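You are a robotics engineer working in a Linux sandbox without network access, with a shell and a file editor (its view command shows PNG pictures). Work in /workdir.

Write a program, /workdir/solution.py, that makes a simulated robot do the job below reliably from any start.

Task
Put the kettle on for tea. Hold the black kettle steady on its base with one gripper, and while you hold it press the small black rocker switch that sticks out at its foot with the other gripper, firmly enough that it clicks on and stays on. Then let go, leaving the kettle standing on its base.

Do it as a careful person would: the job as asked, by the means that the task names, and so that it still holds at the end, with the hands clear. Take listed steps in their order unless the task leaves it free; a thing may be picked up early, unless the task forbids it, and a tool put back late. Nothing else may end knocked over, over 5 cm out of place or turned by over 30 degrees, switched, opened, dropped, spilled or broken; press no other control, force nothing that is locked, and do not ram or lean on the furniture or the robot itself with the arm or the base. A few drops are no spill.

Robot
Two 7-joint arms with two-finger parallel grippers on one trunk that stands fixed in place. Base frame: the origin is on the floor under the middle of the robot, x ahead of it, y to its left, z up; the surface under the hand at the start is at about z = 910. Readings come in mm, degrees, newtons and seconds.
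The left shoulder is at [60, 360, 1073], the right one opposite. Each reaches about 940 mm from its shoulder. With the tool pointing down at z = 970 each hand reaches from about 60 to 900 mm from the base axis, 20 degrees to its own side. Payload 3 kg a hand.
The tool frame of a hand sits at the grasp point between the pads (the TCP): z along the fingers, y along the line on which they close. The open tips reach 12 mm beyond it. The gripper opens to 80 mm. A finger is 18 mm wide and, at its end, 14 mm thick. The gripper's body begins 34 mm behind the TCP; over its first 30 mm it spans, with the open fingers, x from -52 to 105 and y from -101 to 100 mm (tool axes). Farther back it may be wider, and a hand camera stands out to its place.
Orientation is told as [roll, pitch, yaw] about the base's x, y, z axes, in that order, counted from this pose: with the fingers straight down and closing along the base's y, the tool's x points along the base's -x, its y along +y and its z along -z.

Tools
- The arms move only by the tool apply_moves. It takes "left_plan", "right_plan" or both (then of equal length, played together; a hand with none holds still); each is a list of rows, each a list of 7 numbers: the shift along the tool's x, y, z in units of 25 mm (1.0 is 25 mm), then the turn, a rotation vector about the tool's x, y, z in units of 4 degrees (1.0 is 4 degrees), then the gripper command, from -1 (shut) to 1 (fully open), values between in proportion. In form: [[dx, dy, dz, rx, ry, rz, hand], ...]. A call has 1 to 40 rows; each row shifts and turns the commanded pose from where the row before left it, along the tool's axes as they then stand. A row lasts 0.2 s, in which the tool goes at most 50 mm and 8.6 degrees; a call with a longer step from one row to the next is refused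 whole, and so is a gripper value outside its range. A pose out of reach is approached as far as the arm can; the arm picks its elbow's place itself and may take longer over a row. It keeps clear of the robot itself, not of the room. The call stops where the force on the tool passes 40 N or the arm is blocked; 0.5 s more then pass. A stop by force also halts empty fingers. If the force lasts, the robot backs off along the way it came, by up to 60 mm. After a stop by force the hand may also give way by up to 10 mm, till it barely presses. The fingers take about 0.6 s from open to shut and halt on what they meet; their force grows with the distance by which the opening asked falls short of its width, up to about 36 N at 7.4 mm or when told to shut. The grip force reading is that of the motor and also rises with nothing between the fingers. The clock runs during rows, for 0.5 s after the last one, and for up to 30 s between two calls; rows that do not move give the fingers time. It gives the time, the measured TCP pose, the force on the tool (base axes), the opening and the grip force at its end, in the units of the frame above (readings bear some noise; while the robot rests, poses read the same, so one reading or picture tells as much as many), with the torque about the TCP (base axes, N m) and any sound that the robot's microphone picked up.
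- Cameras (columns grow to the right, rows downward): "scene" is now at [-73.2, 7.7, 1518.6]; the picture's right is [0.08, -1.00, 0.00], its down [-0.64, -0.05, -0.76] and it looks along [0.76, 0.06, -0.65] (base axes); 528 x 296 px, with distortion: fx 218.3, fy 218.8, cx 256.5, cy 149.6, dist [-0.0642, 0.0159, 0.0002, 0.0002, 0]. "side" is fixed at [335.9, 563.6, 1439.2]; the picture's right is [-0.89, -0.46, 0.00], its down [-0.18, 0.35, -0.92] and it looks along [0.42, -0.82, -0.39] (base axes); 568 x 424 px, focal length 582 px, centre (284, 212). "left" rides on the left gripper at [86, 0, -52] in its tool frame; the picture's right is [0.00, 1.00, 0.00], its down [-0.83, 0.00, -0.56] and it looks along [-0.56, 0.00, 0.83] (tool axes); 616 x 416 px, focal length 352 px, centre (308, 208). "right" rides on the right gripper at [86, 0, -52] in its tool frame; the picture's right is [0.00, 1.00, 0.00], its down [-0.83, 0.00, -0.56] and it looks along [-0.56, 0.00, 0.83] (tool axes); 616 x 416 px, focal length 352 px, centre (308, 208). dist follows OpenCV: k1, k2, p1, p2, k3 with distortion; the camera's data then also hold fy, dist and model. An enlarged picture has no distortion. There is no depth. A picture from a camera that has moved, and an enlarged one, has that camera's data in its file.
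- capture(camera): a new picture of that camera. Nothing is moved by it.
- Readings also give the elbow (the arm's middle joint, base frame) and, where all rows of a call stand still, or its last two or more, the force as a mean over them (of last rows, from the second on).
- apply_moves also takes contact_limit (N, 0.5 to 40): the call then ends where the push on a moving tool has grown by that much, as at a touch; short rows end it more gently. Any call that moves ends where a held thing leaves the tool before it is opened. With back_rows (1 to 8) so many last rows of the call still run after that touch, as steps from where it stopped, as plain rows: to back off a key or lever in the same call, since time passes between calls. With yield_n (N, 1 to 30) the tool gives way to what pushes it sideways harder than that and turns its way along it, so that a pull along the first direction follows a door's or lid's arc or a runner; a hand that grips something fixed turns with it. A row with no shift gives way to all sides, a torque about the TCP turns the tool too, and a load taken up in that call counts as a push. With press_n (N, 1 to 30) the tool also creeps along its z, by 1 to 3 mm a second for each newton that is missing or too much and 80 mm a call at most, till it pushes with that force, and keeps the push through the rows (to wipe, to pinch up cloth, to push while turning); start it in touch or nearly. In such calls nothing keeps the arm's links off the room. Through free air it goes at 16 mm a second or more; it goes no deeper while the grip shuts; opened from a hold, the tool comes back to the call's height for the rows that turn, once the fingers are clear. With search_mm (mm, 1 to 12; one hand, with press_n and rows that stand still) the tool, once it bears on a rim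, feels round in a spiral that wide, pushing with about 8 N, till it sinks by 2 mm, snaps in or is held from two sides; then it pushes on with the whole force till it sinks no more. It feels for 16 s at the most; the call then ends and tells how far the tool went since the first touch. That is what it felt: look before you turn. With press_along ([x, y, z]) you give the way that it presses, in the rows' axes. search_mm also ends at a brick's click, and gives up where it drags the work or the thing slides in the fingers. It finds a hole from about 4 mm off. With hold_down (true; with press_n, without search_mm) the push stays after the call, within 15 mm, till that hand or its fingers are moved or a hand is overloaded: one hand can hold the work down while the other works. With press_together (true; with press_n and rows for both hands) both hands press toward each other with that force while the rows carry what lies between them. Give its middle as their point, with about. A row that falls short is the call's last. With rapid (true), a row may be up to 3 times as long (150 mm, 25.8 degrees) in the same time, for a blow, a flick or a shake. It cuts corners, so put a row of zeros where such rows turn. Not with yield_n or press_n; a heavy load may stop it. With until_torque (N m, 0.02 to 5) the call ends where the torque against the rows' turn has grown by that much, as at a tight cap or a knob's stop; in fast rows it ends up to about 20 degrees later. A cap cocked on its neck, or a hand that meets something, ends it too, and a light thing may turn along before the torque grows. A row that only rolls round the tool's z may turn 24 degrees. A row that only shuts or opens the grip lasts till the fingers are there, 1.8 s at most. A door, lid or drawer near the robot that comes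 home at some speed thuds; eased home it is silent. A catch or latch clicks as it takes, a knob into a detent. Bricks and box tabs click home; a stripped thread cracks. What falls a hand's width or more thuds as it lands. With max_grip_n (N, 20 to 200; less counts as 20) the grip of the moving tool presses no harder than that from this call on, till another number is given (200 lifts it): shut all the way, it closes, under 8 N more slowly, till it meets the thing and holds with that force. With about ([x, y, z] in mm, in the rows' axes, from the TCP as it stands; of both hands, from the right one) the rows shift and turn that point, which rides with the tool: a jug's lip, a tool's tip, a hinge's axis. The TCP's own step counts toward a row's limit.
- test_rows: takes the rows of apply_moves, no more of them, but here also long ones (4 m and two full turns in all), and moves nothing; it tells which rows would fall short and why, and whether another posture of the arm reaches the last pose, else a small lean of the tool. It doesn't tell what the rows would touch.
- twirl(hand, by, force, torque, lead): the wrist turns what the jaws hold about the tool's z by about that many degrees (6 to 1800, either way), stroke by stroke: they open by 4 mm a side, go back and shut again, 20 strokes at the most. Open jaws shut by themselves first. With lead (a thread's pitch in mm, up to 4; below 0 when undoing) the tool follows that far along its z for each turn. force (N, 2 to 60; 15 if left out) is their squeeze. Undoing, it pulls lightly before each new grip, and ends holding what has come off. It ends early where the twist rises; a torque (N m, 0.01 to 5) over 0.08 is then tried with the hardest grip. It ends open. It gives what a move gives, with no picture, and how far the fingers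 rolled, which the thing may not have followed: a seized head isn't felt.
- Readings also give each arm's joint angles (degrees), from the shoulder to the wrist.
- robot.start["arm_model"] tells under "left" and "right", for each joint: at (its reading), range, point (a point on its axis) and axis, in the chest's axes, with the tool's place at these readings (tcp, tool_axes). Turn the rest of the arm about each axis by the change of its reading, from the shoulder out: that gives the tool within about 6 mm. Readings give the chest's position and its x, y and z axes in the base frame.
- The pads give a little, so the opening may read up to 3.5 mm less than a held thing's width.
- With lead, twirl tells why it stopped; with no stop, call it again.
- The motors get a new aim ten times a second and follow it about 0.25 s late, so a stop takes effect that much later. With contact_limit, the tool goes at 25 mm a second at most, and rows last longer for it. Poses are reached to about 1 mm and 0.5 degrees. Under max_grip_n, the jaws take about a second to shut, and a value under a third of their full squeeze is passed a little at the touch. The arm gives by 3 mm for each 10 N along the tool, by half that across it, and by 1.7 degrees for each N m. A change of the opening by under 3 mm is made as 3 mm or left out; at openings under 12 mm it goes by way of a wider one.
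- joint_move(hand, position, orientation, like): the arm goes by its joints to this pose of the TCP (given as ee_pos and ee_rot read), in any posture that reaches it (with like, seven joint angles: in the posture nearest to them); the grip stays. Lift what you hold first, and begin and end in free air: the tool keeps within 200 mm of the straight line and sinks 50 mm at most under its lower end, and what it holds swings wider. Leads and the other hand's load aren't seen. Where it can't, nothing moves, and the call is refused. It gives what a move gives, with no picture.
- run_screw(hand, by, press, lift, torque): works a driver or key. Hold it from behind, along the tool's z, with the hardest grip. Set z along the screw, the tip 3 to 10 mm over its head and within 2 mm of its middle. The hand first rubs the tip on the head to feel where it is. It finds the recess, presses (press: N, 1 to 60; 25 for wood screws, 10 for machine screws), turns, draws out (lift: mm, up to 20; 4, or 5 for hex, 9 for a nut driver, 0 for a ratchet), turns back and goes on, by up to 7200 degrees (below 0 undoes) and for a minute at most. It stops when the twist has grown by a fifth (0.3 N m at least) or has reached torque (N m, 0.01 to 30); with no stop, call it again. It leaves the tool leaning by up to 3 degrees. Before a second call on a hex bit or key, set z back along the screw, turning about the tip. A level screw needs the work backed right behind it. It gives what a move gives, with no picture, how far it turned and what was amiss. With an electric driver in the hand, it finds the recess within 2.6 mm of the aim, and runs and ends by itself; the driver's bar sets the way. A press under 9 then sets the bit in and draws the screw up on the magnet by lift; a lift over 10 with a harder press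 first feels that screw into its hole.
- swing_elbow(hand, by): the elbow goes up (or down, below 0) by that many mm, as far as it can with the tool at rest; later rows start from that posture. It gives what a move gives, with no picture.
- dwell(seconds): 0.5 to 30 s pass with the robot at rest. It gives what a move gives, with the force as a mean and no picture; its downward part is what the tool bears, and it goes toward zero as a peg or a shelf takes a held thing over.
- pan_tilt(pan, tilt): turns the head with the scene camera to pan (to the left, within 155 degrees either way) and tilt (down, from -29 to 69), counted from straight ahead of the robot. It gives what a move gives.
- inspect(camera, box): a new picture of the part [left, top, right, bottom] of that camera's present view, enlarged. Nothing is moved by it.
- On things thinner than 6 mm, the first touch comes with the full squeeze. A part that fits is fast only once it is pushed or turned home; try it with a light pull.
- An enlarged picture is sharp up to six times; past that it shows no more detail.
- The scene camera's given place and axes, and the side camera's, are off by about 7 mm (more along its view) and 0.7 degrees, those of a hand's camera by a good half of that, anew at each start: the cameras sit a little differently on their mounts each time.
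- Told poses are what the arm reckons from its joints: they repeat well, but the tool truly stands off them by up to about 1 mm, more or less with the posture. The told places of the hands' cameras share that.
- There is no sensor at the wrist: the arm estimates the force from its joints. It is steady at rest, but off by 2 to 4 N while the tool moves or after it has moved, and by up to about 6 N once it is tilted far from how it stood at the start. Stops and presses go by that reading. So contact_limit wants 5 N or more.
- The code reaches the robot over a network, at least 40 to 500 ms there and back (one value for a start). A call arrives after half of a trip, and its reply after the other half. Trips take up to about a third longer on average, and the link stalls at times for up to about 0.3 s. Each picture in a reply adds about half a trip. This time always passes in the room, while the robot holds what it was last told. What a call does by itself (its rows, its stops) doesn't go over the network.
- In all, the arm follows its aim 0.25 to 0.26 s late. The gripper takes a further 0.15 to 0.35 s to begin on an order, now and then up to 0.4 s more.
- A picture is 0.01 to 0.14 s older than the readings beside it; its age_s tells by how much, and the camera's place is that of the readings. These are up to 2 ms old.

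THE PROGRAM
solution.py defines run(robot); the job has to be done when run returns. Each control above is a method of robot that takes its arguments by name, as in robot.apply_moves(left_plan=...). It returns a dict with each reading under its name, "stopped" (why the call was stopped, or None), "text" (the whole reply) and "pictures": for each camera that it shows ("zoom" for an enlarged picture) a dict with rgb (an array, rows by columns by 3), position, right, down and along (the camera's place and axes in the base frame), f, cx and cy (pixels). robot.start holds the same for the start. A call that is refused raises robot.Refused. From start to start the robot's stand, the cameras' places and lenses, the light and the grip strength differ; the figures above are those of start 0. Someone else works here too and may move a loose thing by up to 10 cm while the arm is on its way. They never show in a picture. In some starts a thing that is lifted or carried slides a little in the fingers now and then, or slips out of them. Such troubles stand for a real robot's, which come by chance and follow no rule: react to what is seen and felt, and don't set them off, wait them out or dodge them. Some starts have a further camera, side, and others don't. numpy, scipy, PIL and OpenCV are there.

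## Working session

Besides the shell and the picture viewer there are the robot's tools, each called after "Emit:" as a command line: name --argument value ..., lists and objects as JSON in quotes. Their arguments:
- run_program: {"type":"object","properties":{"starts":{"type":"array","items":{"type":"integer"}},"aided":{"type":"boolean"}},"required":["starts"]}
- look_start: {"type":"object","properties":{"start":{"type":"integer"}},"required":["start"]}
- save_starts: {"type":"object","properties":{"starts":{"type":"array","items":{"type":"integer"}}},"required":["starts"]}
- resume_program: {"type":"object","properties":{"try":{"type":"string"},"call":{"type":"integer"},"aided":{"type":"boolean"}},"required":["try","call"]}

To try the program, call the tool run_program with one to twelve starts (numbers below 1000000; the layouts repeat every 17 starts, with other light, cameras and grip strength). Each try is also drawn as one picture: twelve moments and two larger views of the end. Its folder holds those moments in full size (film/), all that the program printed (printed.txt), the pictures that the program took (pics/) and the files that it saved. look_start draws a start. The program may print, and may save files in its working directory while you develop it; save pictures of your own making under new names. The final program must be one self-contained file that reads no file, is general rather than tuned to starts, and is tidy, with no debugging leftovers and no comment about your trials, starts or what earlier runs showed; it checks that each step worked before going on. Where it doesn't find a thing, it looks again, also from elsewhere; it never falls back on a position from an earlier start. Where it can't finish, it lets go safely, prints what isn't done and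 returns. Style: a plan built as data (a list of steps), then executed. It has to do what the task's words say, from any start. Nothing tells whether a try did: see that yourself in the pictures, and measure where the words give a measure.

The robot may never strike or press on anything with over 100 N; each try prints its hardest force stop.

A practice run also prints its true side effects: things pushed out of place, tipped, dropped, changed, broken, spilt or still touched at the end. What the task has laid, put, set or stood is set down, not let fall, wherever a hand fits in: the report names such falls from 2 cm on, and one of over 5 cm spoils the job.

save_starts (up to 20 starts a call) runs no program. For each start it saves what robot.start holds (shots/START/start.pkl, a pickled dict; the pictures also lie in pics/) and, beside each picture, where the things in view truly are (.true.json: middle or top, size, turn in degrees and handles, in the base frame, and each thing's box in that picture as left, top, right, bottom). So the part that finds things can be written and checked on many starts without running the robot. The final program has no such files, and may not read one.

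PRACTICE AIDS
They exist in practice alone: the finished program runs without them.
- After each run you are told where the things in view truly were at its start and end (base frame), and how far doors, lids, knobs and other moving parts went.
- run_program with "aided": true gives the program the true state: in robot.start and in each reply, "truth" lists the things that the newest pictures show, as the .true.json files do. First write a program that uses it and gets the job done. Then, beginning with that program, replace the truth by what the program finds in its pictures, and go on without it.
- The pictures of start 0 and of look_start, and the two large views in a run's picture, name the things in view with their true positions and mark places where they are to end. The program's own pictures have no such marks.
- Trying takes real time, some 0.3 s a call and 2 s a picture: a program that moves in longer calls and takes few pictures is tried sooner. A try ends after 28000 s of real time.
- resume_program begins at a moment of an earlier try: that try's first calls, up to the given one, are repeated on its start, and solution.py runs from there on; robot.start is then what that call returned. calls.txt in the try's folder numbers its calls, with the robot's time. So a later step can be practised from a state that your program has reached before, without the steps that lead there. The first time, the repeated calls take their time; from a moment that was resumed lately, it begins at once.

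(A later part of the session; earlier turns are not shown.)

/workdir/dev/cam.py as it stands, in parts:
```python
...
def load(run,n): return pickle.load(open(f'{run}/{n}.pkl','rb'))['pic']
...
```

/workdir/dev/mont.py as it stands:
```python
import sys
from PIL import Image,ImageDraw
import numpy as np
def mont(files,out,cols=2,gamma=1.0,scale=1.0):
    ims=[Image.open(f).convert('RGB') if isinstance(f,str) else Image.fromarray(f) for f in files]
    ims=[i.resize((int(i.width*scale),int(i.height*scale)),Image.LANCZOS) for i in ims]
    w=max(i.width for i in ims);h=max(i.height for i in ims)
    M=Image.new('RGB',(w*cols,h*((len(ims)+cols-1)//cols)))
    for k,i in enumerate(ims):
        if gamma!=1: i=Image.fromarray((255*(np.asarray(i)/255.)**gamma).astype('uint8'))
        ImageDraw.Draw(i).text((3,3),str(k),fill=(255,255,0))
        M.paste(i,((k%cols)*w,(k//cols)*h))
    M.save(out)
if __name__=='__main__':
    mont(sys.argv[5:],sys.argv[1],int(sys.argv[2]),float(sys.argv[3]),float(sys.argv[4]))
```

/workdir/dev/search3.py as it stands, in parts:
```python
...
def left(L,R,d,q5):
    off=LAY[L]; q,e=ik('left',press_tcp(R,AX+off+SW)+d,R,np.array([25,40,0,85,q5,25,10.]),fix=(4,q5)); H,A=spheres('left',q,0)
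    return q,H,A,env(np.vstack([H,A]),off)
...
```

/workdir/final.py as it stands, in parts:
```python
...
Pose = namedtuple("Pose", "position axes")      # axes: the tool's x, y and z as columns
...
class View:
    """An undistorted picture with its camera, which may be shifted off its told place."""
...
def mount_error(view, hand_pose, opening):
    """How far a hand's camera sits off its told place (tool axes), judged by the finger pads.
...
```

Emit:
run_program --starts '[52,55,58,60,68,71,99,2468,13580,271828,314159,999990]'

```text
start 52: the program ran to its end; ended at 71 s after 39 calls; force stops 0; side effects: none; picture: runs/015_start52/film.png
truly, at the start (base frame, mm): kettle middle [925.0, 76.0, 1024.0], turned -90.0 degrees; kettle switch middle [828.0, 52.0, 948.0], turned to 0.0 degrees (shut 0.0, open 14.0); dirty mug middle [610.0, 260.0, 957.0], turned -60.0 degrees; dish cloth middle [617.0, -123.0, 911.0], its own corners [[548.0, -20.0, 913.0], [542.0, -217.0, 911.0], [680.0, -224.0, 911.0], [687.0, -27.0, 911.0]], 100% lying open; dirty spoon middle [655.0, 20.0, 919.0], turned -5.0 degrees
truly, at the end (base frame, mm): kettle middle [925.0, 77.0, 1024.0], turned -90.0 degrees; kettle switch middle [830.0, 54.0, 939.0], turned to 14.0 degrees (shut 0.0, open 14.0); kettle lid middle [926.0, 105.0, 1125.0], turned to -0.0 degrees (shut 0.0, open 82.0); dirty mug middle [610.0, 260.0, 957.0], turned -60.0 degrees; dish rack middle [860.0, -270.0, 973.0], turned -90.0 degrees; dish cloth middle [617.0, -123.0, 911.0], its own corners [[548.0, -20.0, 913.0], [542.0, -217.0, 911.0], [680.0, -224.0, 911.0], [687.0, -27.0, 911.0]], 100% lying open; dirty spoon middle [655.0, 20.0, 919.0], turned -5.0 degrees; dirty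 fork middle [655.0, 80.0, 921.0], turned -15.0 degrees; dirty dinner plate middle [685.0, 460.0, 922.0], turned -90.0 degrees; folded tea towel middle [615.0, -350.0, 918.0], turned -90.0 degrees; kettle base middle [925.0, 108.0, 921.0], turned -90.0 degrees; dirty side plate middle [760.0, 220.0, 920.0], turned -90.0 degrees
truly, parts that move: kettle switch turns from 0 (shut) to 14 (open) degrees: 0 at the start, 0 to 14 on the way, 14 at the end; kettle lid turns from 0 (shut) to 82 (open) degrees: -0 at the start, -0 to -0 on the way, -0 at the end
The kettle is on and stands on its base.

start 55: the program ran to its end; ended at 80 s after 43 calls; force stops 0; side effects: none; picture: runs/015_start55/film.png
truly, at the start (base frame, mm): kettle middle [925.0, 76.0, 1024.0], turned -90.0 degrees; kettle switch middle [828.0, 52.0, 948.0], turned to 0.0 degrees (shut 0.0, open 14.0); dirty mug middle [610.0, 260.0, 957.0], turned -60.0 degrees; folded tea towel middle [615.0, -350.0, 918.0], turned -90.0 degrees; dish cloth middle [617.0, -123.0, 911.0], its own corners [[548.0, -20.0, 913.0], [542.0, -217.0, 911.0], [680.0, -224.0, 911.0], [687.0, -27.0, 911.0]], 100% lying open; dirty fork middle [655.0, 80.0, 921.0], turned -15.0 degrees
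truly, at the end (base frame, mm): kettle middle [925.0, 78.0, 1024.0], turned -90.0 degrees; kettle switch middle [829.0, 55.0, 939.0], turned to 14.0 degrees (shut 0.0, open 14.0); kettle lid middle [926.0, 106.0, 1125.0], turned to -0.0 degrees (shut 0.0, open 82.0); dirty mug middle [610.0, 260.0, 957.0], turned -60.0 degrees; dish rack middle [860.0, -270.0, 973.0], turned -90.0 degrees; dish cloth middle [617.0, -123.0, 911.0], its own corners [[548.0, -20.0, 913.0], [542.0, -217.0, 911.0], [680.0, -224.0, 911.0], [687.0, -27.0, 911.0]], 100% lying open; dirty spoon middle [655.0, 20.0, 919.0], turned -5.0 degrees; dirty fork middle [655.0, 80.0, 921.0], turned -15.0 degrees; dirty dinner plate middle [685.0, 460.0, 922.0], turned -90.0 degrees; folded tea towel middle [615.0, -350.0, 918.0], turned -90.0 degrees; kettle base middle [925.0, 108.0, 921.0], turned -90.0 degrees; dirty side plate middle [760.0, 220.0, 920.0], turned -90.0 degrees
truly, parts that move: kettle switch turns from 0 (shut) to 14 (open) degrees: 0 at the start, 0 to 14 on the way, 14 at the end; kettle lid turns from 0 (shut) to 82 (open) degrees: -0 at the start, -0 to -0 on the way, -0 at the end
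The kettle is on and stands on its base.

start 58: the program ran to its end; ended at 68 s after 39 calls; force stops 0; side effects: none; picture: runs/015_start58/film.png
truly, at the start (base frame, mm): kettle middle [925.0, 76.0, 1024.0], turned -90.0 degrees; kettle switch middle [828.0, 52.0, 948.0], turned to 0.0 degrees (shut 0.0, open 14.0); dirty mug middle [610.0, 260.0, 957.0], turned -60.0 degrees; dish cloth middle [617.0, -123.0, 911.0], its own corners [[548.0, -20.0, 913.0], [542.0, -217.0, 911.0], [680.0, -224.0, 911.0], [687.0, -27.0, 911.0]], 100% lying open; dirty dinner plate middle [685.0, 460.0, 922.0], turned -90.0 degrees; dirty side plate middle [760.0, 220.0, 920.0], turned -90.0 degrees; folded tea towel middle [615.0, -350.0, 918.0], turned -90.0 degrees; dirty fork middle [655.0, 80.0, 921.0], turned -15.0 degrees; dirty spoon middle [655.0, 20.0, 919.0], turned -5.0 degrees; dish rack middle [860.0, -270.0, 973.0], turned -90.0 degrees; kettle lid middle [926.0, 104.0, 1125.0], turned to -0.0 degrees (shut 0.0, open 82.0)
truly, at the end (base frame, mm): kettle middle [925.0, 76.0, 1024.0], turned -90.0 degrees; kettle switch middle [830.0, 52.0, 939.0], turned to 14.0 degrees (shut 0.0, open 14.0); kettle lid middle [926.0, 104.0, 1125.0], turned to -0.0 degrees (shut 0.0, open 82.0); dirty mug middle [610.0, 260.0, 957.0], turned -60.0 degrees; dish rack middle [860.0, -270.0, 973.0], turned -90.0 degrees; dirty spoon middle [655.0, 20.0, 919.0], turned -5.0 degrees; dish cloth middle [617.0, -123.0, 911.0], its own corners [[548.0, -20.0, 913.0], [542.0, -217.0, 911.0], [680.0, -224.0, 911.0], [687.0, -27.0, 911.0]], 100% lying open; dirty fork middle [655.0, 80.0, 921.0], turned -15.0 degrees; dirty dinner plate middle [685.0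, 460.0, 922.0], turned -90.0 degrees; folded tea towel middle [615.0, -350.0, 918.0], turned -90.0 degrees; kettle base middle [925.0, 108.0, 921.0], turned -90.0 degrees; dirty side plate middle [760.0, 220.0, 920.0], turned -90.0 degrees
truly, parts that move: kettle switch turns from 0 (shut) to 14 (open) degrees: 0 at the start, 0 to 14 on the way, 14 at the end; kettle lid turns from 0 (shut) to 82 (open) degrees: -0 at the start, -0 to -0 on the way, -0 at the end
The kettle is on and stands on its base.

start 60: the program ran to its end; ended at 79 s after 39 calls; force stops 0; side effects: none; picture: runs/015_start60/film.png
truly, at the start (base frame, mm): kettle middle [875.0, 27.0, 1024.0], turned -90.0 degrees; kettle switch middle [778.0, 3.0, 948.0], turned to 0.0 degrees (shut 0.0, open 14.0); dirty mug middle [560.0, 210.0, 957.0], turned -60.0 degrees; dish cloth middle [568.0, -173.0, 911.0], its own corners [[498.0, -70.0, 913.0], [492.0, -266.0, 911.0], [630.0, -274.0, 911.0], [637.0, -77.0, 911.0]], 100% lying open; dirty spoon middle [605.0, -30.0, 919.0], turned -5.0 degrees; dirty dinner plate middle [635.0, 410.0, 922.0], turned -90.0 degrees; dirty side plate middle [710.0, 170.0, 920.0], turned -90.0 degrees; dirty fork middle [605.0, 30.0, 921.0], turned -15.0 degrees; folded tea towel middle [565.0, -400.0, 918.0], turned -90.0 degrees; kettle lid middle [876.0, 55.0, 1125.0], turned to -0.0 degrees (shut 0.0, open 82.0)
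truly, at the end (base frame, mm): kettle middle [876.0, 26.0, 1024.0], turned -90.0 degrees; kettle switch middle [780.0, 3.0, 939.0], turned to 14.0 degrees (shut 0.0, open 14.0); kettle lid middle [876.0, 54.0, 1125.0], turned to -0.0 degrees (shut 0.0, open 82.0); dirty mug middle [560.0, 210.0, 957.0], turned -60.0 degrees; dish rack middle [810.0, -320.0, 973.0], turned -90.0 degrees; dirty spoon middle [605.0, -30.0, 919.0], turned -5.0 degrees; dish cloth middle [568.0, -173.0, 911.0], its own corners [[498.0, -70.0, 913.0], [492.0, -266.0, 911.0], [630.0, -274.0, 911.0], [637.0, -77.0, 911.0]], 100% lying open; dirty dinner plate middle [635.0, 410.0, 922.0], turned -90.0 degrees; dirty fork middle [605.0, 30.0, 921.0], turned -15.0 degrees; kettle base middle [875.0, 58.0, 921.0], turned -90.0 degrees; folded tea towel middle [565.0, -400.0, 918.0], turned -90.0 degrees; dirty side plate middle [710.0, 170.0, 920.0], turned -90.0 degrees; dish brush middle [545.0, 690.0, 930.0], turned -84.0 degrees
truly, parts that move: kettle switch turns from 0 (shut) to 14 (open) degrees: 0 at the start, 0 to 14 on the way, 14 at the end; kettle lid turns from 0 (shut) to 82 (open) degrees: -0 at the start, -0 to -0 on the way, -0 at the end
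The kettle is on and stands on its base.

start 68: the program ran to its end; ended at 77 s after 43 calls; force stops 0; side effects: none; picture: runs/015_start68/film.png
truly, at the start (base frame, mm): kettle middle [875.0, -23.0, 1024.0], turned -90.0 degrees; kettle switch middle [778.0, -47.0, 948.0], turned to 0.0 degrees (shut 0.0, open 14.0); dirty mug middle [560.0, 160.0, 957.0], turned -60.0 degrees; dirty dinner plate middle [635.0, 360.0, 922.0], turned -90.0 degrees; dirty side plate middle [710.0, 120.0, 920.0], turned -90.0 degrees; kettle lid middle [876.0, 5.0, 1125.0], turned to -0.0 degrees (shut 0.0, open 82.0); dish cloth middle [568.0, -223.0, 911.0], its own corners [[498.0, -120.0, 913.0], [492.0, -316.0, 911.0], [630.0, -324.0, 911.0], [637.0, -127.0, 911.0]], 100% lying open; dirty mug middle [850.0, 320.0, 957.0], turned -130.0 degrees; dirty spoon middle [605.0, -80.0, 919.0], turned -5.0 degrees; kettle base plug middle [988.0, 180.0, 1075.0], turned -90.0 degrees; dirty fork middle [605.0, -20.0, 921.0], turned -15.0 degrees; folded tea towel middle [565.0, -450.0, 918.0], turned -90.0 degrees; dirty cereal bowl middle [770.0, 500.0, 944.0], turned -90.0 degrees
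truly, at the end (base frame, mm): kettle middle [876.0, -23.0, 1024.0], turned -90.0 degrees; kettle switch middle [780.0, -47.0, 939.0], turned to 14.0 degrees (shut 0.0, open 14.0); kettle lid middle [876.0, 5.0, 1125.0], turned to -0.0 degrees (shut 0.0, open 82.0); dish rack middle [810.0, -370.0, 973.0], turned -90.0 degrees; dirty mug middle [560.0, 160.0, 957.0], turned -60.0 degrees; dirty dinner plate middle [635.0, 360.0, 922.0], turned -90.0 degrees; dish cloth middle [568.0, -223.0, 911.0], its own corners [[498.0, -120.0, 913.0], [492.0, -316.0, 911.0], [630.0, -324.0, 911.0], [637.0, -127.0, 911.0]], 100% lying open; dirty spoon middle [605.0, -80.0, 919.0], turned -5.0 degrees; dirty fork middle [605.0, -20.0, 921.0], turned -15.0 degrees; folded tea towel middle [565.0, -450.0, 918.0], turned -90.0 degrees; kettle base middle [875.0, 8.0, 921.0], turned -90.0 degrees; dish brush middle [545.0, 640.0, 930.0], turned -84.0 degrees; dirty side plate middle [710.0, 120.0, 920.0], turned -90.0 degrees; scouring pad middle [645.0, 585.0, 915.0]
truly, parts that move: kettle switch turns from 0 (shut) to 14 (open) degrees: 0 at the start, 0 to 14 on the way, 14 at the end; kettle lid turns from 0 (shut) to 82 (open) degrees: -0 at the start, -0 to -0 on the way, -0 at the end
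The kettle is on and stands on its base.

start 71: the program ran to its end; ended at 80 s after 41 calls; force stops 0; side effects: none; picture: runs/015_start71/film.png
truly, at the start (base frame, mm): kettle middle [875.0, -24.0, 1024.0], turned -90.0 degrees; kettle switch middle [778.0, -48.0, 948.0], turned to 0.0 degrees (shut 0.0, open 14.0); dirty mug middle [560.0, 160.0, 957.0], turned -60.0 degrees; dish cloth middle [567.0, -223.0, 911.0], its own corners [[498.0, -120.0, 913.0], [492.0, -317.0, 911.0], [630.0, -324.0, 911.0], [637.0, -127.0, 911.0]], 100% lying open; dirty spoon middle [605.0, -80.0, 919.0], turned -5.0 degrees; dirty fork middle [605.0, -20.0, 921.0], turned -15.0 degrees; folded tea towel middle [565.0, -450.0, 918.0], turned -90.0 degrees; kettle lid middle [876.0, 4.0, 1125.0], turned to -0.0 degrees (shut 0.0, open 82.0); dish rack middle [810.0, -370.0, 973.0], turned -90.0 degrees; dirty side plate middle [710.0, 120.0, 920.0], turned -90.0 degrees
truly, at the end (base frame, mm): kettle middle [875.0, -23.0, 1024.0], turned -90.0 degrees; kettle switch middle [780.0, -46.0, 939.0], turned to 14.0 degrees (shut 0.0, open 14.0); kettle lid middle [876.0, 5.0, 1125.0], turned to -0.0 degrees (shut 0.0, open 82.0); dish rack middle [810.0, -370.0, 973.0], turned -90.0 degrees; dirty mug middle [560.0, 160.0, 957.0], turned -60.0 degrees; dirty dinner plate middle [635.0, 360.0, 922.0], turned -90.0 degrees; dish cloth middle [567.0, -223.0, 911.0], its own corners [[498.0, -120.0, 913.0], [492.0, -317.0, 911.0], [630.0, -324.0, 911.0], [637.0, -127.0, 911.0]], 100% lying open; dirty spoon middle [605.0, -80.0, 919.0], turned -5.0 degrees; dirty fork middle [605.0, -20.0, 921.0], turned -15.0 degrees; folded tea towel middle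 [565.0, -450.0, 918.0], turned -90.0 degrees; kettle base middle [875.0, 8.0, 921.0], turned -90.0 degrees; dish brush middle [545.0, 640.0, 930.0], turned -84.0 degrees; dirty side plate middle [710.0, 120.0, 920.0], turned -90.0 degrees; scouring pad middle [645.0, 585.0, 915.0]; dirty cereal bowl middle [770.0, 500.0, 944.0], turned -90.0 degrees
truly, parts that move: kettle switch turns from 0 (shut) to 14 (open) degrees: 0 at the start, 0 to 14 on the way, 14 at the end; kettle lid turns from 0 (shut) to 82 (open) degrees: -0 at the start, -0 to -0 on the way, -0 at the end
The kettle is on and stands on its base.

start 99: the program ran to its end; ended at 77 s after 43 calls; force stops 0; side effects: none; picture: runs/015_start99/film.png
truly, at the start (base frame, mm): kettle middle [875.0, 27.0, 1024.0], turned -90.0 degrees; kettle switch middle [778.0, 3.0, 948.0], turned to 0.0 degrees (shut 0.0, open 14.0); dirty mug middle [560.0, 210.0, 957.0], turned -60.0 degrees; kettle lid middle [876.0, 55.0, 1125.0], turned to -0.0 degrees (shut 0.0, open 82.0); dirty side plate middle [710.0, 170.0, 920.0], turned -90.0 degrees; dirty fork middle [605.0, 30.0, 921.0], turned -15.0 degrees; dirty dinner plate middle [635.0, 410.0, 922.0], turned -90.0 degrees; dish cloth middle [568.0, -173.0, 911.0], its own corners [[498.0, -70.0, 913.0], [492.0, -266.0, 911.0], [630.0, -274.0, 911.0], [637.0, -77.0, 911.0]], 100% lying open; dirty spoon middle [605.0, -30.0, 919.0], turned -5.0 degrees; kettle base plug middle [988.0, 230.0, 1075.0], turned -90.0 degrees; dirty mug middle [850.0, 370.0, 957.0], turned -130.0 degrees; folded tea towel middle [565.0, -400.0, 918.0], turned -90.0 degrees; dish rack middle [810.0, -320.0, 973.0], turned -90.0 degrees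; kettle base middle [875.0, 58.0, 921.0], turned -90.0 degrees; kettle base cord middle [961.0, 182.0, 943.0]
truly, at the end (base frame, mm): kettle middle [875.0, 27.0, 1024.0], turned -90.0 degrees; kettle switch middle [780.0, 4.0, 939.0], turned to 14.0 degrees (shut 0.0, open 14.0); dirty mug middle [560.0, 210.0, 957.0], turned -60.0 degrees; kettle lid middle [876.0, 55.0, 1125.0], turned to -0.0 degrees (shut 0.0, open 82.0); dish rack middle [810.0, -320.0, 973.0], turned -90.0 degrees; dirty spoon middle [605.0, -30.0, 919.0], turned -5.0 degrees; dish cloth middle [568.0, -173.0, 911.0], its own corners [[498.0, -70.0, 913.0], [492.0, -266.0, 911.0], [630.0, -274.0, 911.0], [637.0, -77.0, 911.0]], 100% lying open; dirty dinner plate middle [635.0, 410.0, 922.0], turned -90.0 degrees; dirty fork middle [605.0, 30.0, 921.0], turned -15.0 degrees; folded tea towel middle [565.0, -400.0, 918.0], turned -90.0 degrees; kettle base middle [875.0, 58.0, 921.0], turned -90.0 degrees; dirty side plate middle [710.0, 170.0, 920.0], turned -90.0 degrees; dish brush middle [545.0, 690.0, 930.0], turned -84.0 degrees
truly, parts that move: kettle switch turns from 0 (shut) to 14 (open) degrees: 0 at the start, 0 to 14 on the way, 14 at the end; kettle lid turns from 0 (shut) to 82 (open) degrees: -0 at the start, -0 to -0 on the way, -0 at the end
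The kettle is on and stands on its base.

start 2468: the program ran to its end; ended at 72 s after 43 calls; force stops 0; side effects: none; picture: runs/015_start2468/film.png
truly, at the start (base frame, mm): kettle middle [875.0, -24.0, 1024.0], turned -90.0 degrees; kettle switch middle [778.0, -48.0, 948.0], turned to 0.0 degrees (shut 0.0, open 14.0); dish cloth middle [567.0, -223.0, 911.0], its own corners [[498.0, -120.0, 913.0], [492.0, -317.0, 911.0], [630.0, -324.0, 911.0], [637.0, -127.0, 911.0]], 100% lying open; dirty mug middle [560.0, 160.0, 957.0], turned -60.0 degrees; dirty spoon middle [605.0, -80.0, 919.0], turned -5.0 degrees; kettle lid middle [876.0, 4.0, 1125.0], turned to -0.0 degrees (shut 0.0, open 82.0); dirty dinner plate middle [635.0, 360.0, 922.0], turned -90.0 degrees; dirty fork middle [605.0, -20.0, 921.0], turned -15.0 degrees; dirty side plate middle [710.0, 120.0, 920.0], turned -90.0 degrees; folded tea towel middle [565.0, -450.0, 918.0], turned -90.0 degrees
truly, at the end (base frame, mm): kettle middle [875.0, -22.0, 1024.0], turned -90.0 degrees; kettle switch middle [779.0, -45.0, 939.0], turned to 14.0 degrees (shut 0.0, open 14.0); kettle lid middle [876.0, 6.0, 1125.0], turned to -0.0 degrees (shut 0.0, open 82.0); dish rack middle [810.0, -370.0, 973.0], turned -90.0 degrees; dirty mug middle [560.0, 160.0, 957.0], turned -60.0 degrees; dirty dinner plate middle [635.0, 360.0, 922.0], turned -90.0 degrees; dish cloth middle [567.0, -223.0, 911.0], its own corners [[498.0, -120.0, 913.0], [492.0, -317.0, 911.0], [630.0, -324.0, 911.0], [637.0, -127.0, 911.0]], 100% lying open; dirty spoon middle [605.0, -80.0, 919.0], turned -5.0 degrees; dirty fork middle [605.0, -20.0, 921.0], turned -15.0 degrees; folded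 tea towel middle [565.0, -450.0, 918.0], turned -90.0 degrees; kettle base middle [875.0, 8.0, 921.0], turned -90.0 degrees; dish brush middle [545.0, 640.0, 930.0], turned -84.0 degrees; dirty side plate middle [710.0, 120.0, 920.0], turned -90.0 degrees; scouring pad middle [645.0, 585.0, 915.0]; dirty cereal bowl middle [770.0, 500.0, 944.0], turned -90.0 degrees
truly, parts that move: kettle switch turns from 0 (shut) to 14 (open) degrees: 0 at the start, 0 to 14 on the way, 14 at the end; kettle lid turns from 0 (shut) to 82 (open) degrees: -0 at the start, -0 to -0 on the way, -0 at the end
The kettle is on and stands on its base.

start 13580: the program ran to its end; ended at 65 s after 39 calls; force stops 0; side effects: none; picture: runs/015_start13580/film.png
truly, at the start (base frame, mm): kettle middle [875.0, 26.0, 1024.0], turned -90.0 degrees; kettle switch middle [778.0, 2.0, 948.0], turned to 0.0 degrees (shut 0.0, open 14.0); dirty mug middle [560.0, 210.0, 957.0], turned -60.0 degrees; folded tea towel middle [565.0, -400.0, 918.0], turned -90.0 degrees; kettle lid middle [876.0, 54.0, 1125.0], turned to -0.0 degrees (shut 0.0, open 82.0); dish cloth middle [567.0, -173.0, 911.0], its own corners [[498.0, -70.0, 913.0], [492.0, -267.0, 911.0], [630.0, -274.0, 911.0], [637.0, -77.0, 911.0]], 100% lying open; dirty side plate middle [710.0, 170.0, 920.0], turned -90.0 degrees; dish rack middle [810.0, -320.0, 973.0], turned -90.0 degrees; dirty fork middle [605.0, 30.0, 921.0], turned -15.0 degrees; dirty dinner plate middle [635.0, 410.0, 922.0], turned -90.0 degrees; dirty spoon middle [605.0, -30.0, 919.0], turned -5.0 degrees; kettle base plug middle [988.0, 230.0, 1075.0], turned -90.0 degrees; dirty mug middle [850.0, 370.0, 957.0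], turned -130.0 degrees
truly, at the end (base frame, mm): kettle middle [875.0, 27.0, 1024.0], turned -90.0 degrees; kettle switch middle [780.0, 4.0, 939.0], turned to 14.0 degrees (shut 0.0, open 14.0); dirty mug middle [560.0, 210.0, 957.0], turned -60.0 degrees; kettle lid middle [876.0, 55.0, 1125.0], turned to -0.0 degrees (shut 0.0, open 82.0); dish rack middle [810.0, -320.0, 973.0], turned -90.0 degrees; dish cloth middle [567.0, -173.0, 911.0], its own corners [[498.0, -70.0, 913.0], [492.0, -267.0, 911.0], [630.0, -274.0, 911.0], [637.0, -77.0, 911.0]], 100% lying open; dirty spoon middle [605.0, -30.0, 919.0], turned -5.0 degrees; dirty dinner plate middle [635.0, 410.0, 922.0], turned -90.0 degrees; dirty fork middle [605.0, 30.0, 921.0], turned -15.0 degrees; folded tea towel middle [565.0, -400.0, 918.0], turned -90.0 degrees; kettle base middle [875.0, 58.0, 921.0], turned -90.0 degrees; dirty side plate middle [710.0, 170.0, 920.0], turned -90.0 degrees; dish brush middle [545.0, 690.0, 930.0], turned -84.0 degrees
truly, parts that move: kettle switch turns from 0 (shut) to 14 (open) degrees: 0 at the start, 0 to 14 on the way, 14 at the end; kettle lid turns from 0 (shut) to 82 (open) degrees: -0 at the start, -0 to -0 on the way, -0 at the end
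The kettle is on and stands on its base.

start 271828: the program ran to its end; ended at 79 s after 39 calls; force stops 0; side effects: none; picture: runs/015_start271828/film.png
truly, at the start (base frame, mm): kettle middle [875.0, 27.0, 1024.0], turned -90.0 degrees; kettle switch middle [778.0, 3.0, 948.0], turned to 0.0 degrees (shut 0.0, open 14.0); dirty mug middle [560.0, 210.0, 957.0], turned -60.0 degrees; dirty dinner plate middle [635.0, 410.0, 922.0], turned -90.0 degrees; folded tea towel middle [565.0, -400.0, 918.0], turned -90.0 degrees; dish cloth middle [568.0, -173.0, 911.0], its own corners [[498.0, -70.0, 913.0], [492.0, -266.0, 911.0], [630.0, -274.0, 911.0], [637.0, -77.0, 911.0]], 100% lying open; dish rack middle [810.0, -320.0, 973.0], turned -90.0 degrees; dirty side plate middle [710.0, 170.0, 920.0], turned -90.0 degrees; kettle lid middle [876.0, 55.0, 1125.0], turned to -0.0 degrees (shut 0.0, open 82.0); dirty spoon middle [605.0, -30.0, 919.0], turned -5.0 degrees; dirty fork middle [605.0, 30.0, 921.0], turned -15.0 degrees; dirty mug middle [850.0, 370.0, 957.0], turned -130.0 degrees
truly, at the end (base frame, mm): kettle middle [876.0, 26.0, 1024.0], turned -90.0 degrees; kettle switch middle [780.0, 3.0, 939.0], turned to 14.0 degrees (shut 0.0, open 14.0); dirty mug middle [560.0, 210.0, 957.0], turned -60.0 degrees; kettle lid middle [876.0, 54.0, 1125.0], turned to -0.0 degrees (shut 0.0, open 82.0); dish rack middle [810.0, -320.0, 973.0], turned -90.0 degrees; dish cloth middle [568.0, -173.0, 911.0], its own corners [[498.0, -70.0, 913.0], [492.0, -266.0, 911.0], [630.0, -274.0, 911.0], [637.0, -77.0, 911.0]], 100% lying open; dirty spoon middle [605.0, -30.0, 919.0], turned -5.0 degrees; dirty dinner plate middle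 [635.0, 410.0, 922.0], turned -90.0 degrees; dirty fork middle [605.0, 30.0, 921.0], turned -15.0 degrees; folded tea towel middle [565.0, -400.0, 918.0], turned -90.0 degrees; kettle base middle [875.0, 58.0, 921.0], turned -90.0 degrees; dirty side plate middle [710.0, 170.0, 920.0], turned -90.0 degrees; dish brush middle [545.0, 690.0, 930.0], turned -84.0 degrees
truly, parts that move: kettle switch turns from 0 (shut) to 14 (open) degrees: 0 at the start, 0 to 14 on the way, 14 at the end; kettle lid turns from 0 (shut) to 82 (open) degrees: -0 at the start, -0 to -0 on the way, -0 at the end
The kettle is on and stands on its base.

start 314159: the program ran to its end; ended at 71 s after 43 calls; force stops 0; side effects: none; picture: runs/015_start314159/film.png
truly, at the start (base frame, mm): kettle middle [875.0, 26.0, 1024.0], turned -90.0 degrees; kettle switch middle [778.0, 2.0, 948.0], turned to 0.0 degrees (shut 0.0, open 14.0); dirty mug middle [560.0, 210.0, 957.0], turned -60.0 degrees; dish cloth middle [567.0, -173.0, 911.0], its own corners [[498.0, -70.0, 913.0], [492.0, -267.0, 911.0], [630.0, -274.0, 911.0], [637.0, -77.0, 911.0]], 100% lying open; folded tea towel middle [565.0, -400.0, 918.0], turned -90.0 degrees; dirty dinner plate middle [635.0, 410.0, 922.0], turned -90.0 degrees; dirty side plate middle [710.0, 170.0, 920.0], turned -90.0 degrees; dirty spoon middle [605.0, -30.0, 919.0], turned -5.0 degrees; dirty fork middle [605.0, 30.0, 921.0], turned -15.0 degrees; dish rack middle [810.0, -320.0, 973.0], turned -90.0 degrees
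truly, at the end (base frame, mm): kettle middle [875.0, 27.0, 1024.0], turned -90.0 degrees; kettle switch middle [779.0, 5.0, 939.0], turned to 14.0 degrees (shut 0.0, open 14.0); dirty mug middle [560.0, 210.0, 957.0], turned -60.0 degrees; kettle lid middle [875.0, 55.0, 1125.0], turned to -0.0 degrees (shut 0.0, open 82.0); dish rack middle [810.0, -320.0, 973.0], turned -90.0 degrees; dirty spoon middle [605.0, -30.0, 919.0], turned -5.0 degrees; dish cloth middle [567.0, -173.0, 911.0], its own corners [[498.0, -70.0, 913.0], [492.0, -267.0, 911.0], [630.0, -274.0, 911.0], [637.0, -77.0, 911.0]], 100% lying open; dirty dinner plate middle [635.0, 410.0, 922.0], turned -90.0 degrees; dirty fork middle [605.0, 30.0, 921.0], turned -15.0 degrees; folded tea towel middle [565.0, -400.0, 918.0], turned -90.0 degrees; kettle base middle [875.0, 58.0, 921.0], turned -90.0 degrees; dirty side plate middle [710.0, 170.0, 920.0], turned -90.0 degrees; dish brush middle [545.0, 690.0, 930.0], turned -84.0 degrees
truly, parts that move: kettle switch turns from 0 (shut) to 14 (open) degrees: 0 at the start, 0 to 14 on the way, 14 at the end; kettle lid turns from 0 (shut) to 82 (open) degrees: -0 at the start, -0 to -0 on the way, -0 at the end
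The kettle is on and stands on its base.

start 999990: the program ran to its end; ended at 71 s after 39 calls; force stops 0; side effects: none; picture: runs/015_start999990/film.png
truly, at the start (base frame, mm): kettle middle [875.0, 27.0, 1024.0], turned -90.0 degrees; kettle switch middle [778.0, 3.0, 948.0], turned to 0.0 degrees (shut 0.0, open 14.0); dirty mug middle [560.0, 210.0, 957.0], turned -60.0 degrees; dish cloth middle [568.0, -173.0, 911.0], its own corners [[498.0, -70.0, 913.0], [492.0, -266.0, 911.0], [630.0, -274.0, 911.0], [637.0, -77.0, 911.0]], 100% lying open; kettle lid middle [876.0, 55.0, 1125.0], turned to -0.0 degrees (shut 0.0, open 82.0); dirty side plate middle [710.0, 170.0, 920.0], turned -90.0 degrees; dirty spoon middle [605.0, -30.0, 919.0], turned -5.0 degrees; dirty fork middle [605.0, 30.0, 921.0], turned -15.0 degrees; dirty dinner plate middle [635.0, 410.0, 922.0], turned -90.0 degrees; folded tea towel middle [565.0, -400.0, 918.0], turned -90.0 degrees; kettle base plug middle [988.0, 230.0, 1075.0], turned -90.0 degrees; dirty mug middle [850.0, 370.0, 957.0], turned -130.0 degrees
truly, at the end (base frame, mm): kettle middle [875.0, 28.0, 1024.0], turned -90.0 degrees; kettle switch middle [779.0, 4.0, 939.0], turned to 14.0 degrees (shut 0.0, open 14.0); dirty mug middle [560.0, 210.0, 957.0], turned -60.0 degrees; kettle lid middle [875.0, 56.0, 1125.0], turned to -0.0 degrees (shut 0.0, open 82.0); dish rack middle [810.0, -320.0, 973.0], turned -90.0 degrees; dish cloth middle [568.0, -173.0, 911.0], its own corners [[498.0, -70.0, 913.0], [492.0, -266.0, 911.0], [630.0, -274.0, 911.0], [637.0, -77.0, 911.0]], 100% lying open; dirty spoon middle [605.0, -30.0, 919.0], turned -5.0 degrees; dirty dinner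 plate middle [635.0, 410.0, 922.0], turned -90.0 degrees; dirty fork middle [605.0, 30.0, 921.0], turned -15.0 degrees; folded tea towel middle [565.0, -400.0, 918.0], turned -90.0 degrees; kettle base middle [875.0, 58.0, 921.0], turned -90.0 degrees; dirty side plate middle [710.0, 170.0, 920.0], turned -90.0 degrees; dish brush middle [545.0, 690.0, 930.0], turned -84.0 degrees
truly, parts that move: kettle switch turns from 0 (shut) to 14 (open) degrees: 0 at the start, 0 to 14 on the way, 14 at the end; kettle lid turns from 0 (shut) to 82 (open) degrees: -0 at the start, -0 to -0 on the way, -0 at the end
The kettle is on and stands on its base.
```

```bash
cd /workdir && for s in 55 68 99 2468 314159 71; do echo -n "$s: "; awk '{printf "%s ", substr($4,1,3)}' runs/015_start$s/calls.txt | cut -c1-70; done; ls runs/015_start55/pics | head -30 | tr '\n' ' '; python3 - <<'E'
import sys,glob; sys.path[:0]=['/workdir/dev']
from mont import mont
f=[]
for s in (55,2468):
    p=sorted(glob.glob(f'runs/015_start{s}/pics/*left.png')); p=[x for x in p if not x.split('/')[-1].startswith('000')]
    f+=[p[0],p[-5],p[-4],p[-1]]
mont(f,'view/a.png',4,.75,.55)
E
```

```text
55: app app pan ins app cap app cap app cap cap app cap joi cap tes app ca
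68: app app pan ins app cap app cap app cap cap app cap joi cap tes app ca
99: app app pan ins app cap app cap app cap cap app cap joi cap tes app ca
2468: app app pan ins app cap app cap app cap cap app cap joi cap tes app ca
314159: app app pan ins app cap app cap app cap cap app cap joi cap tes app ca
71: app app pan ins app cap app cap cap app cap joi cap tes app cap app ca
000_left.json 000_left.png 000_right.json 000_right.png 000_scene.json 000_scene.png 000_side.json 000_side.png 005_zoom.json 005_zoom.png 007_left.json 007_left.png 010_left.json 010_left.png 012_left.json 012_left.png 013_left.json 013_left.png 016_left.json 016_left.png 019_left.json 019_left.png 023_left.json 023_left.png 026_left.json 026_left.png 029_left.json 029_left.png 042_left.json 042_left.png 
```

View /workdir/view/a.png

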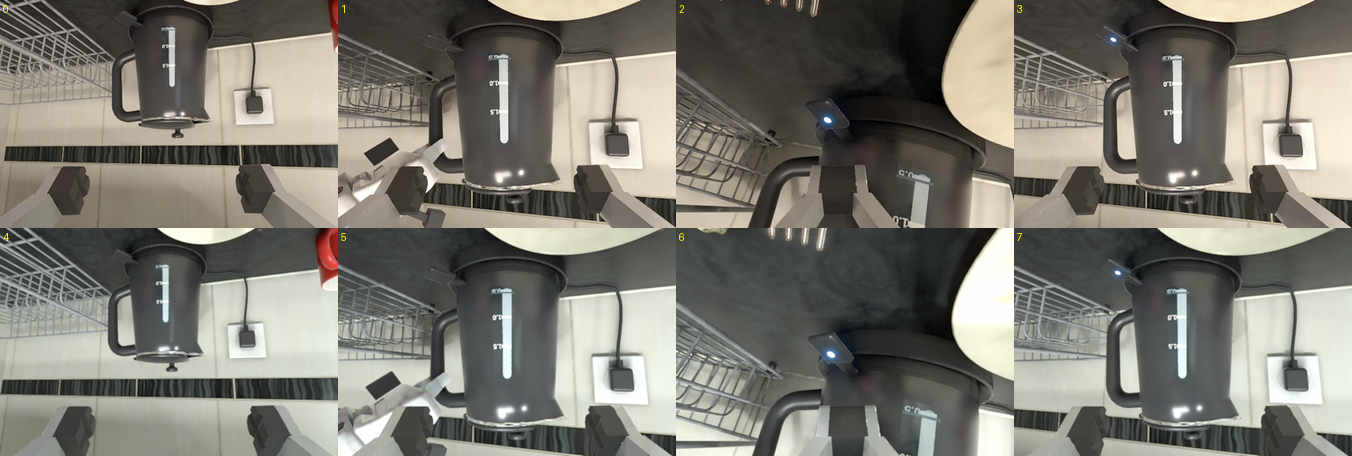

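View /workdir/runs/015_start55/film.png

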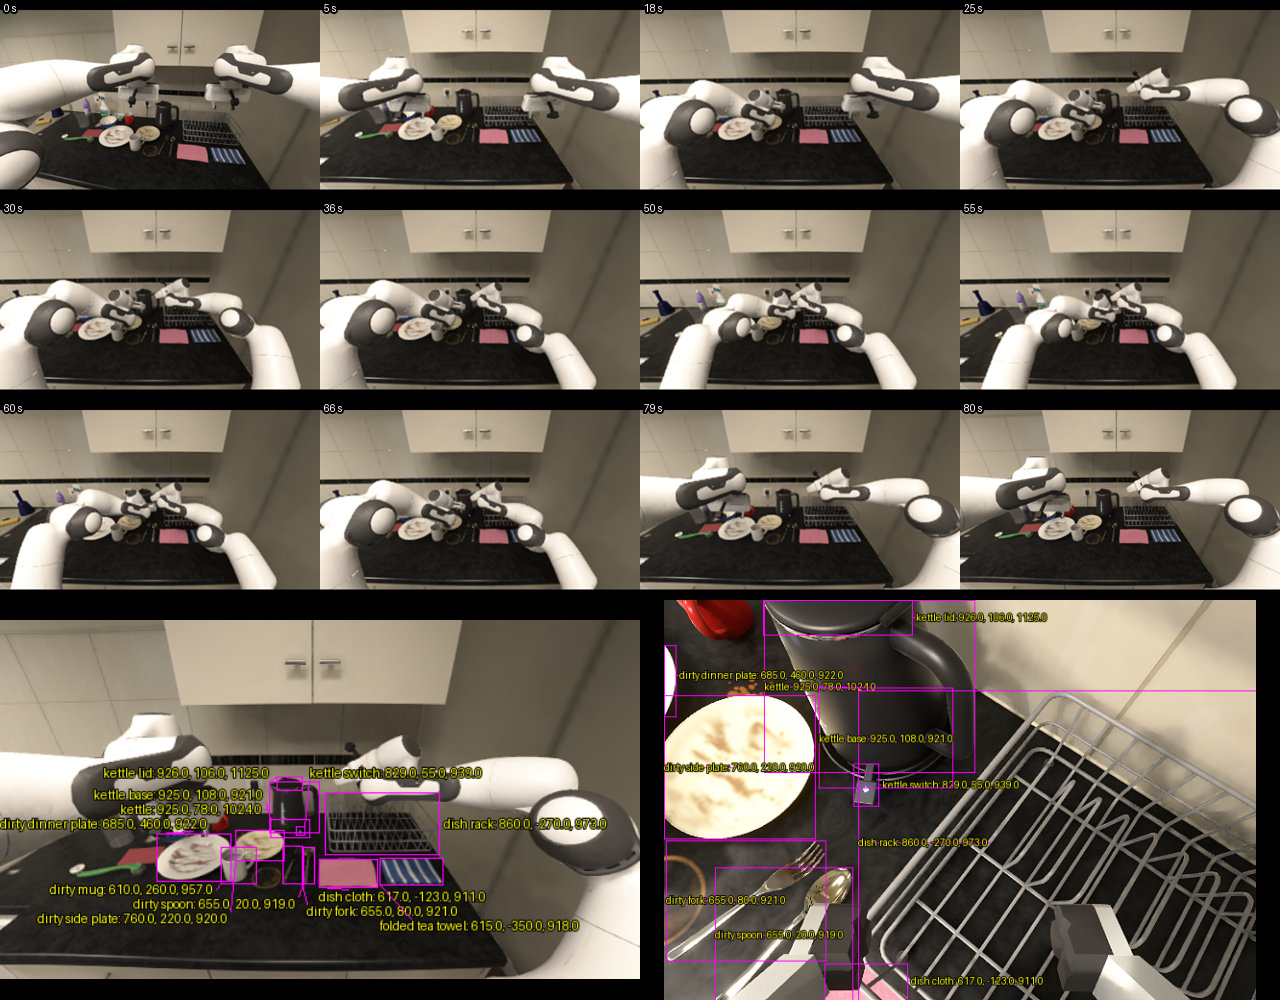

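```bash
cd /workdir && cat > /tmp/c.py <<'E'
import sys,glob,json; sys.path[:0]=['/workdir','/workdir/dev']
import numpy as np, final as F, pickle
from PIL import Image
st=pickle.load(open('shots/0/start.pkl','rb')); c=st['pictures']['left']
R0=F.Rotation.from_euler('xyz',st['left_ee_rot'],degrees=True).as_matrix()@F.FINGERS_DOWN
A=R0.T@np.column_stack([c[k] for k in('right','down','along')]); t=R0.T@(np.array(c['position'])-st['left_ee_pos'])
for s in (55,68,99,2468,314159,71):
    out=[]
    for p in [x for x in sorted(glob.glob(f'runs/015_start{s}/pics/*left.png')) if '/000' not in x][:3]:
        d=json.load(open(p[:-3]+'json')); d['rgb']=np.array(Image.open(p).convert('RGB'))
        v=F.View(d); R=v.axes@A.T; e,sh=F.mount_error(v,F.Pose(v.position-R@t,R),80.); out.append('%s %.2f'%(np.round(e,1),sh))
    print(s,' | '.join(out))
E
python3 /tmp/c.py
```

```text
55 [-3.3  3.3 -0.8] 0.75 | [-3.6  3.3 -0.8] 0.75 | [-3.   3.4 -1.1] 0.75
68 [ 2.   4.1 -5.3] 0.75 | [ 1.5  4.1 -5.1] 0.83 | [ 1.4  4.1 -5.1] 1.00
99 [-2.1 -2.2  3.2] 0.75 | [-2.  -2.3  3.3] 0.75 | [-2.  -2.2  3.2] 0.75
2468 [-1.3 -1.1  4.5] 0.88 | [-1.2 -1.   4.4] 0.96 | [-1.3 -1.1  4.4] 0.88
314159 [-11.    1.8  12.7] 0.75 | [-10.9   1.8  12.6] 0.75 | [-10.9   1.8  12.7] 0.75
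71 [0.  1.9 1.5] 0.88 | [-0.   1.9  1.5] 0.88 | [-0.   1.9  1.5] 0.92
```

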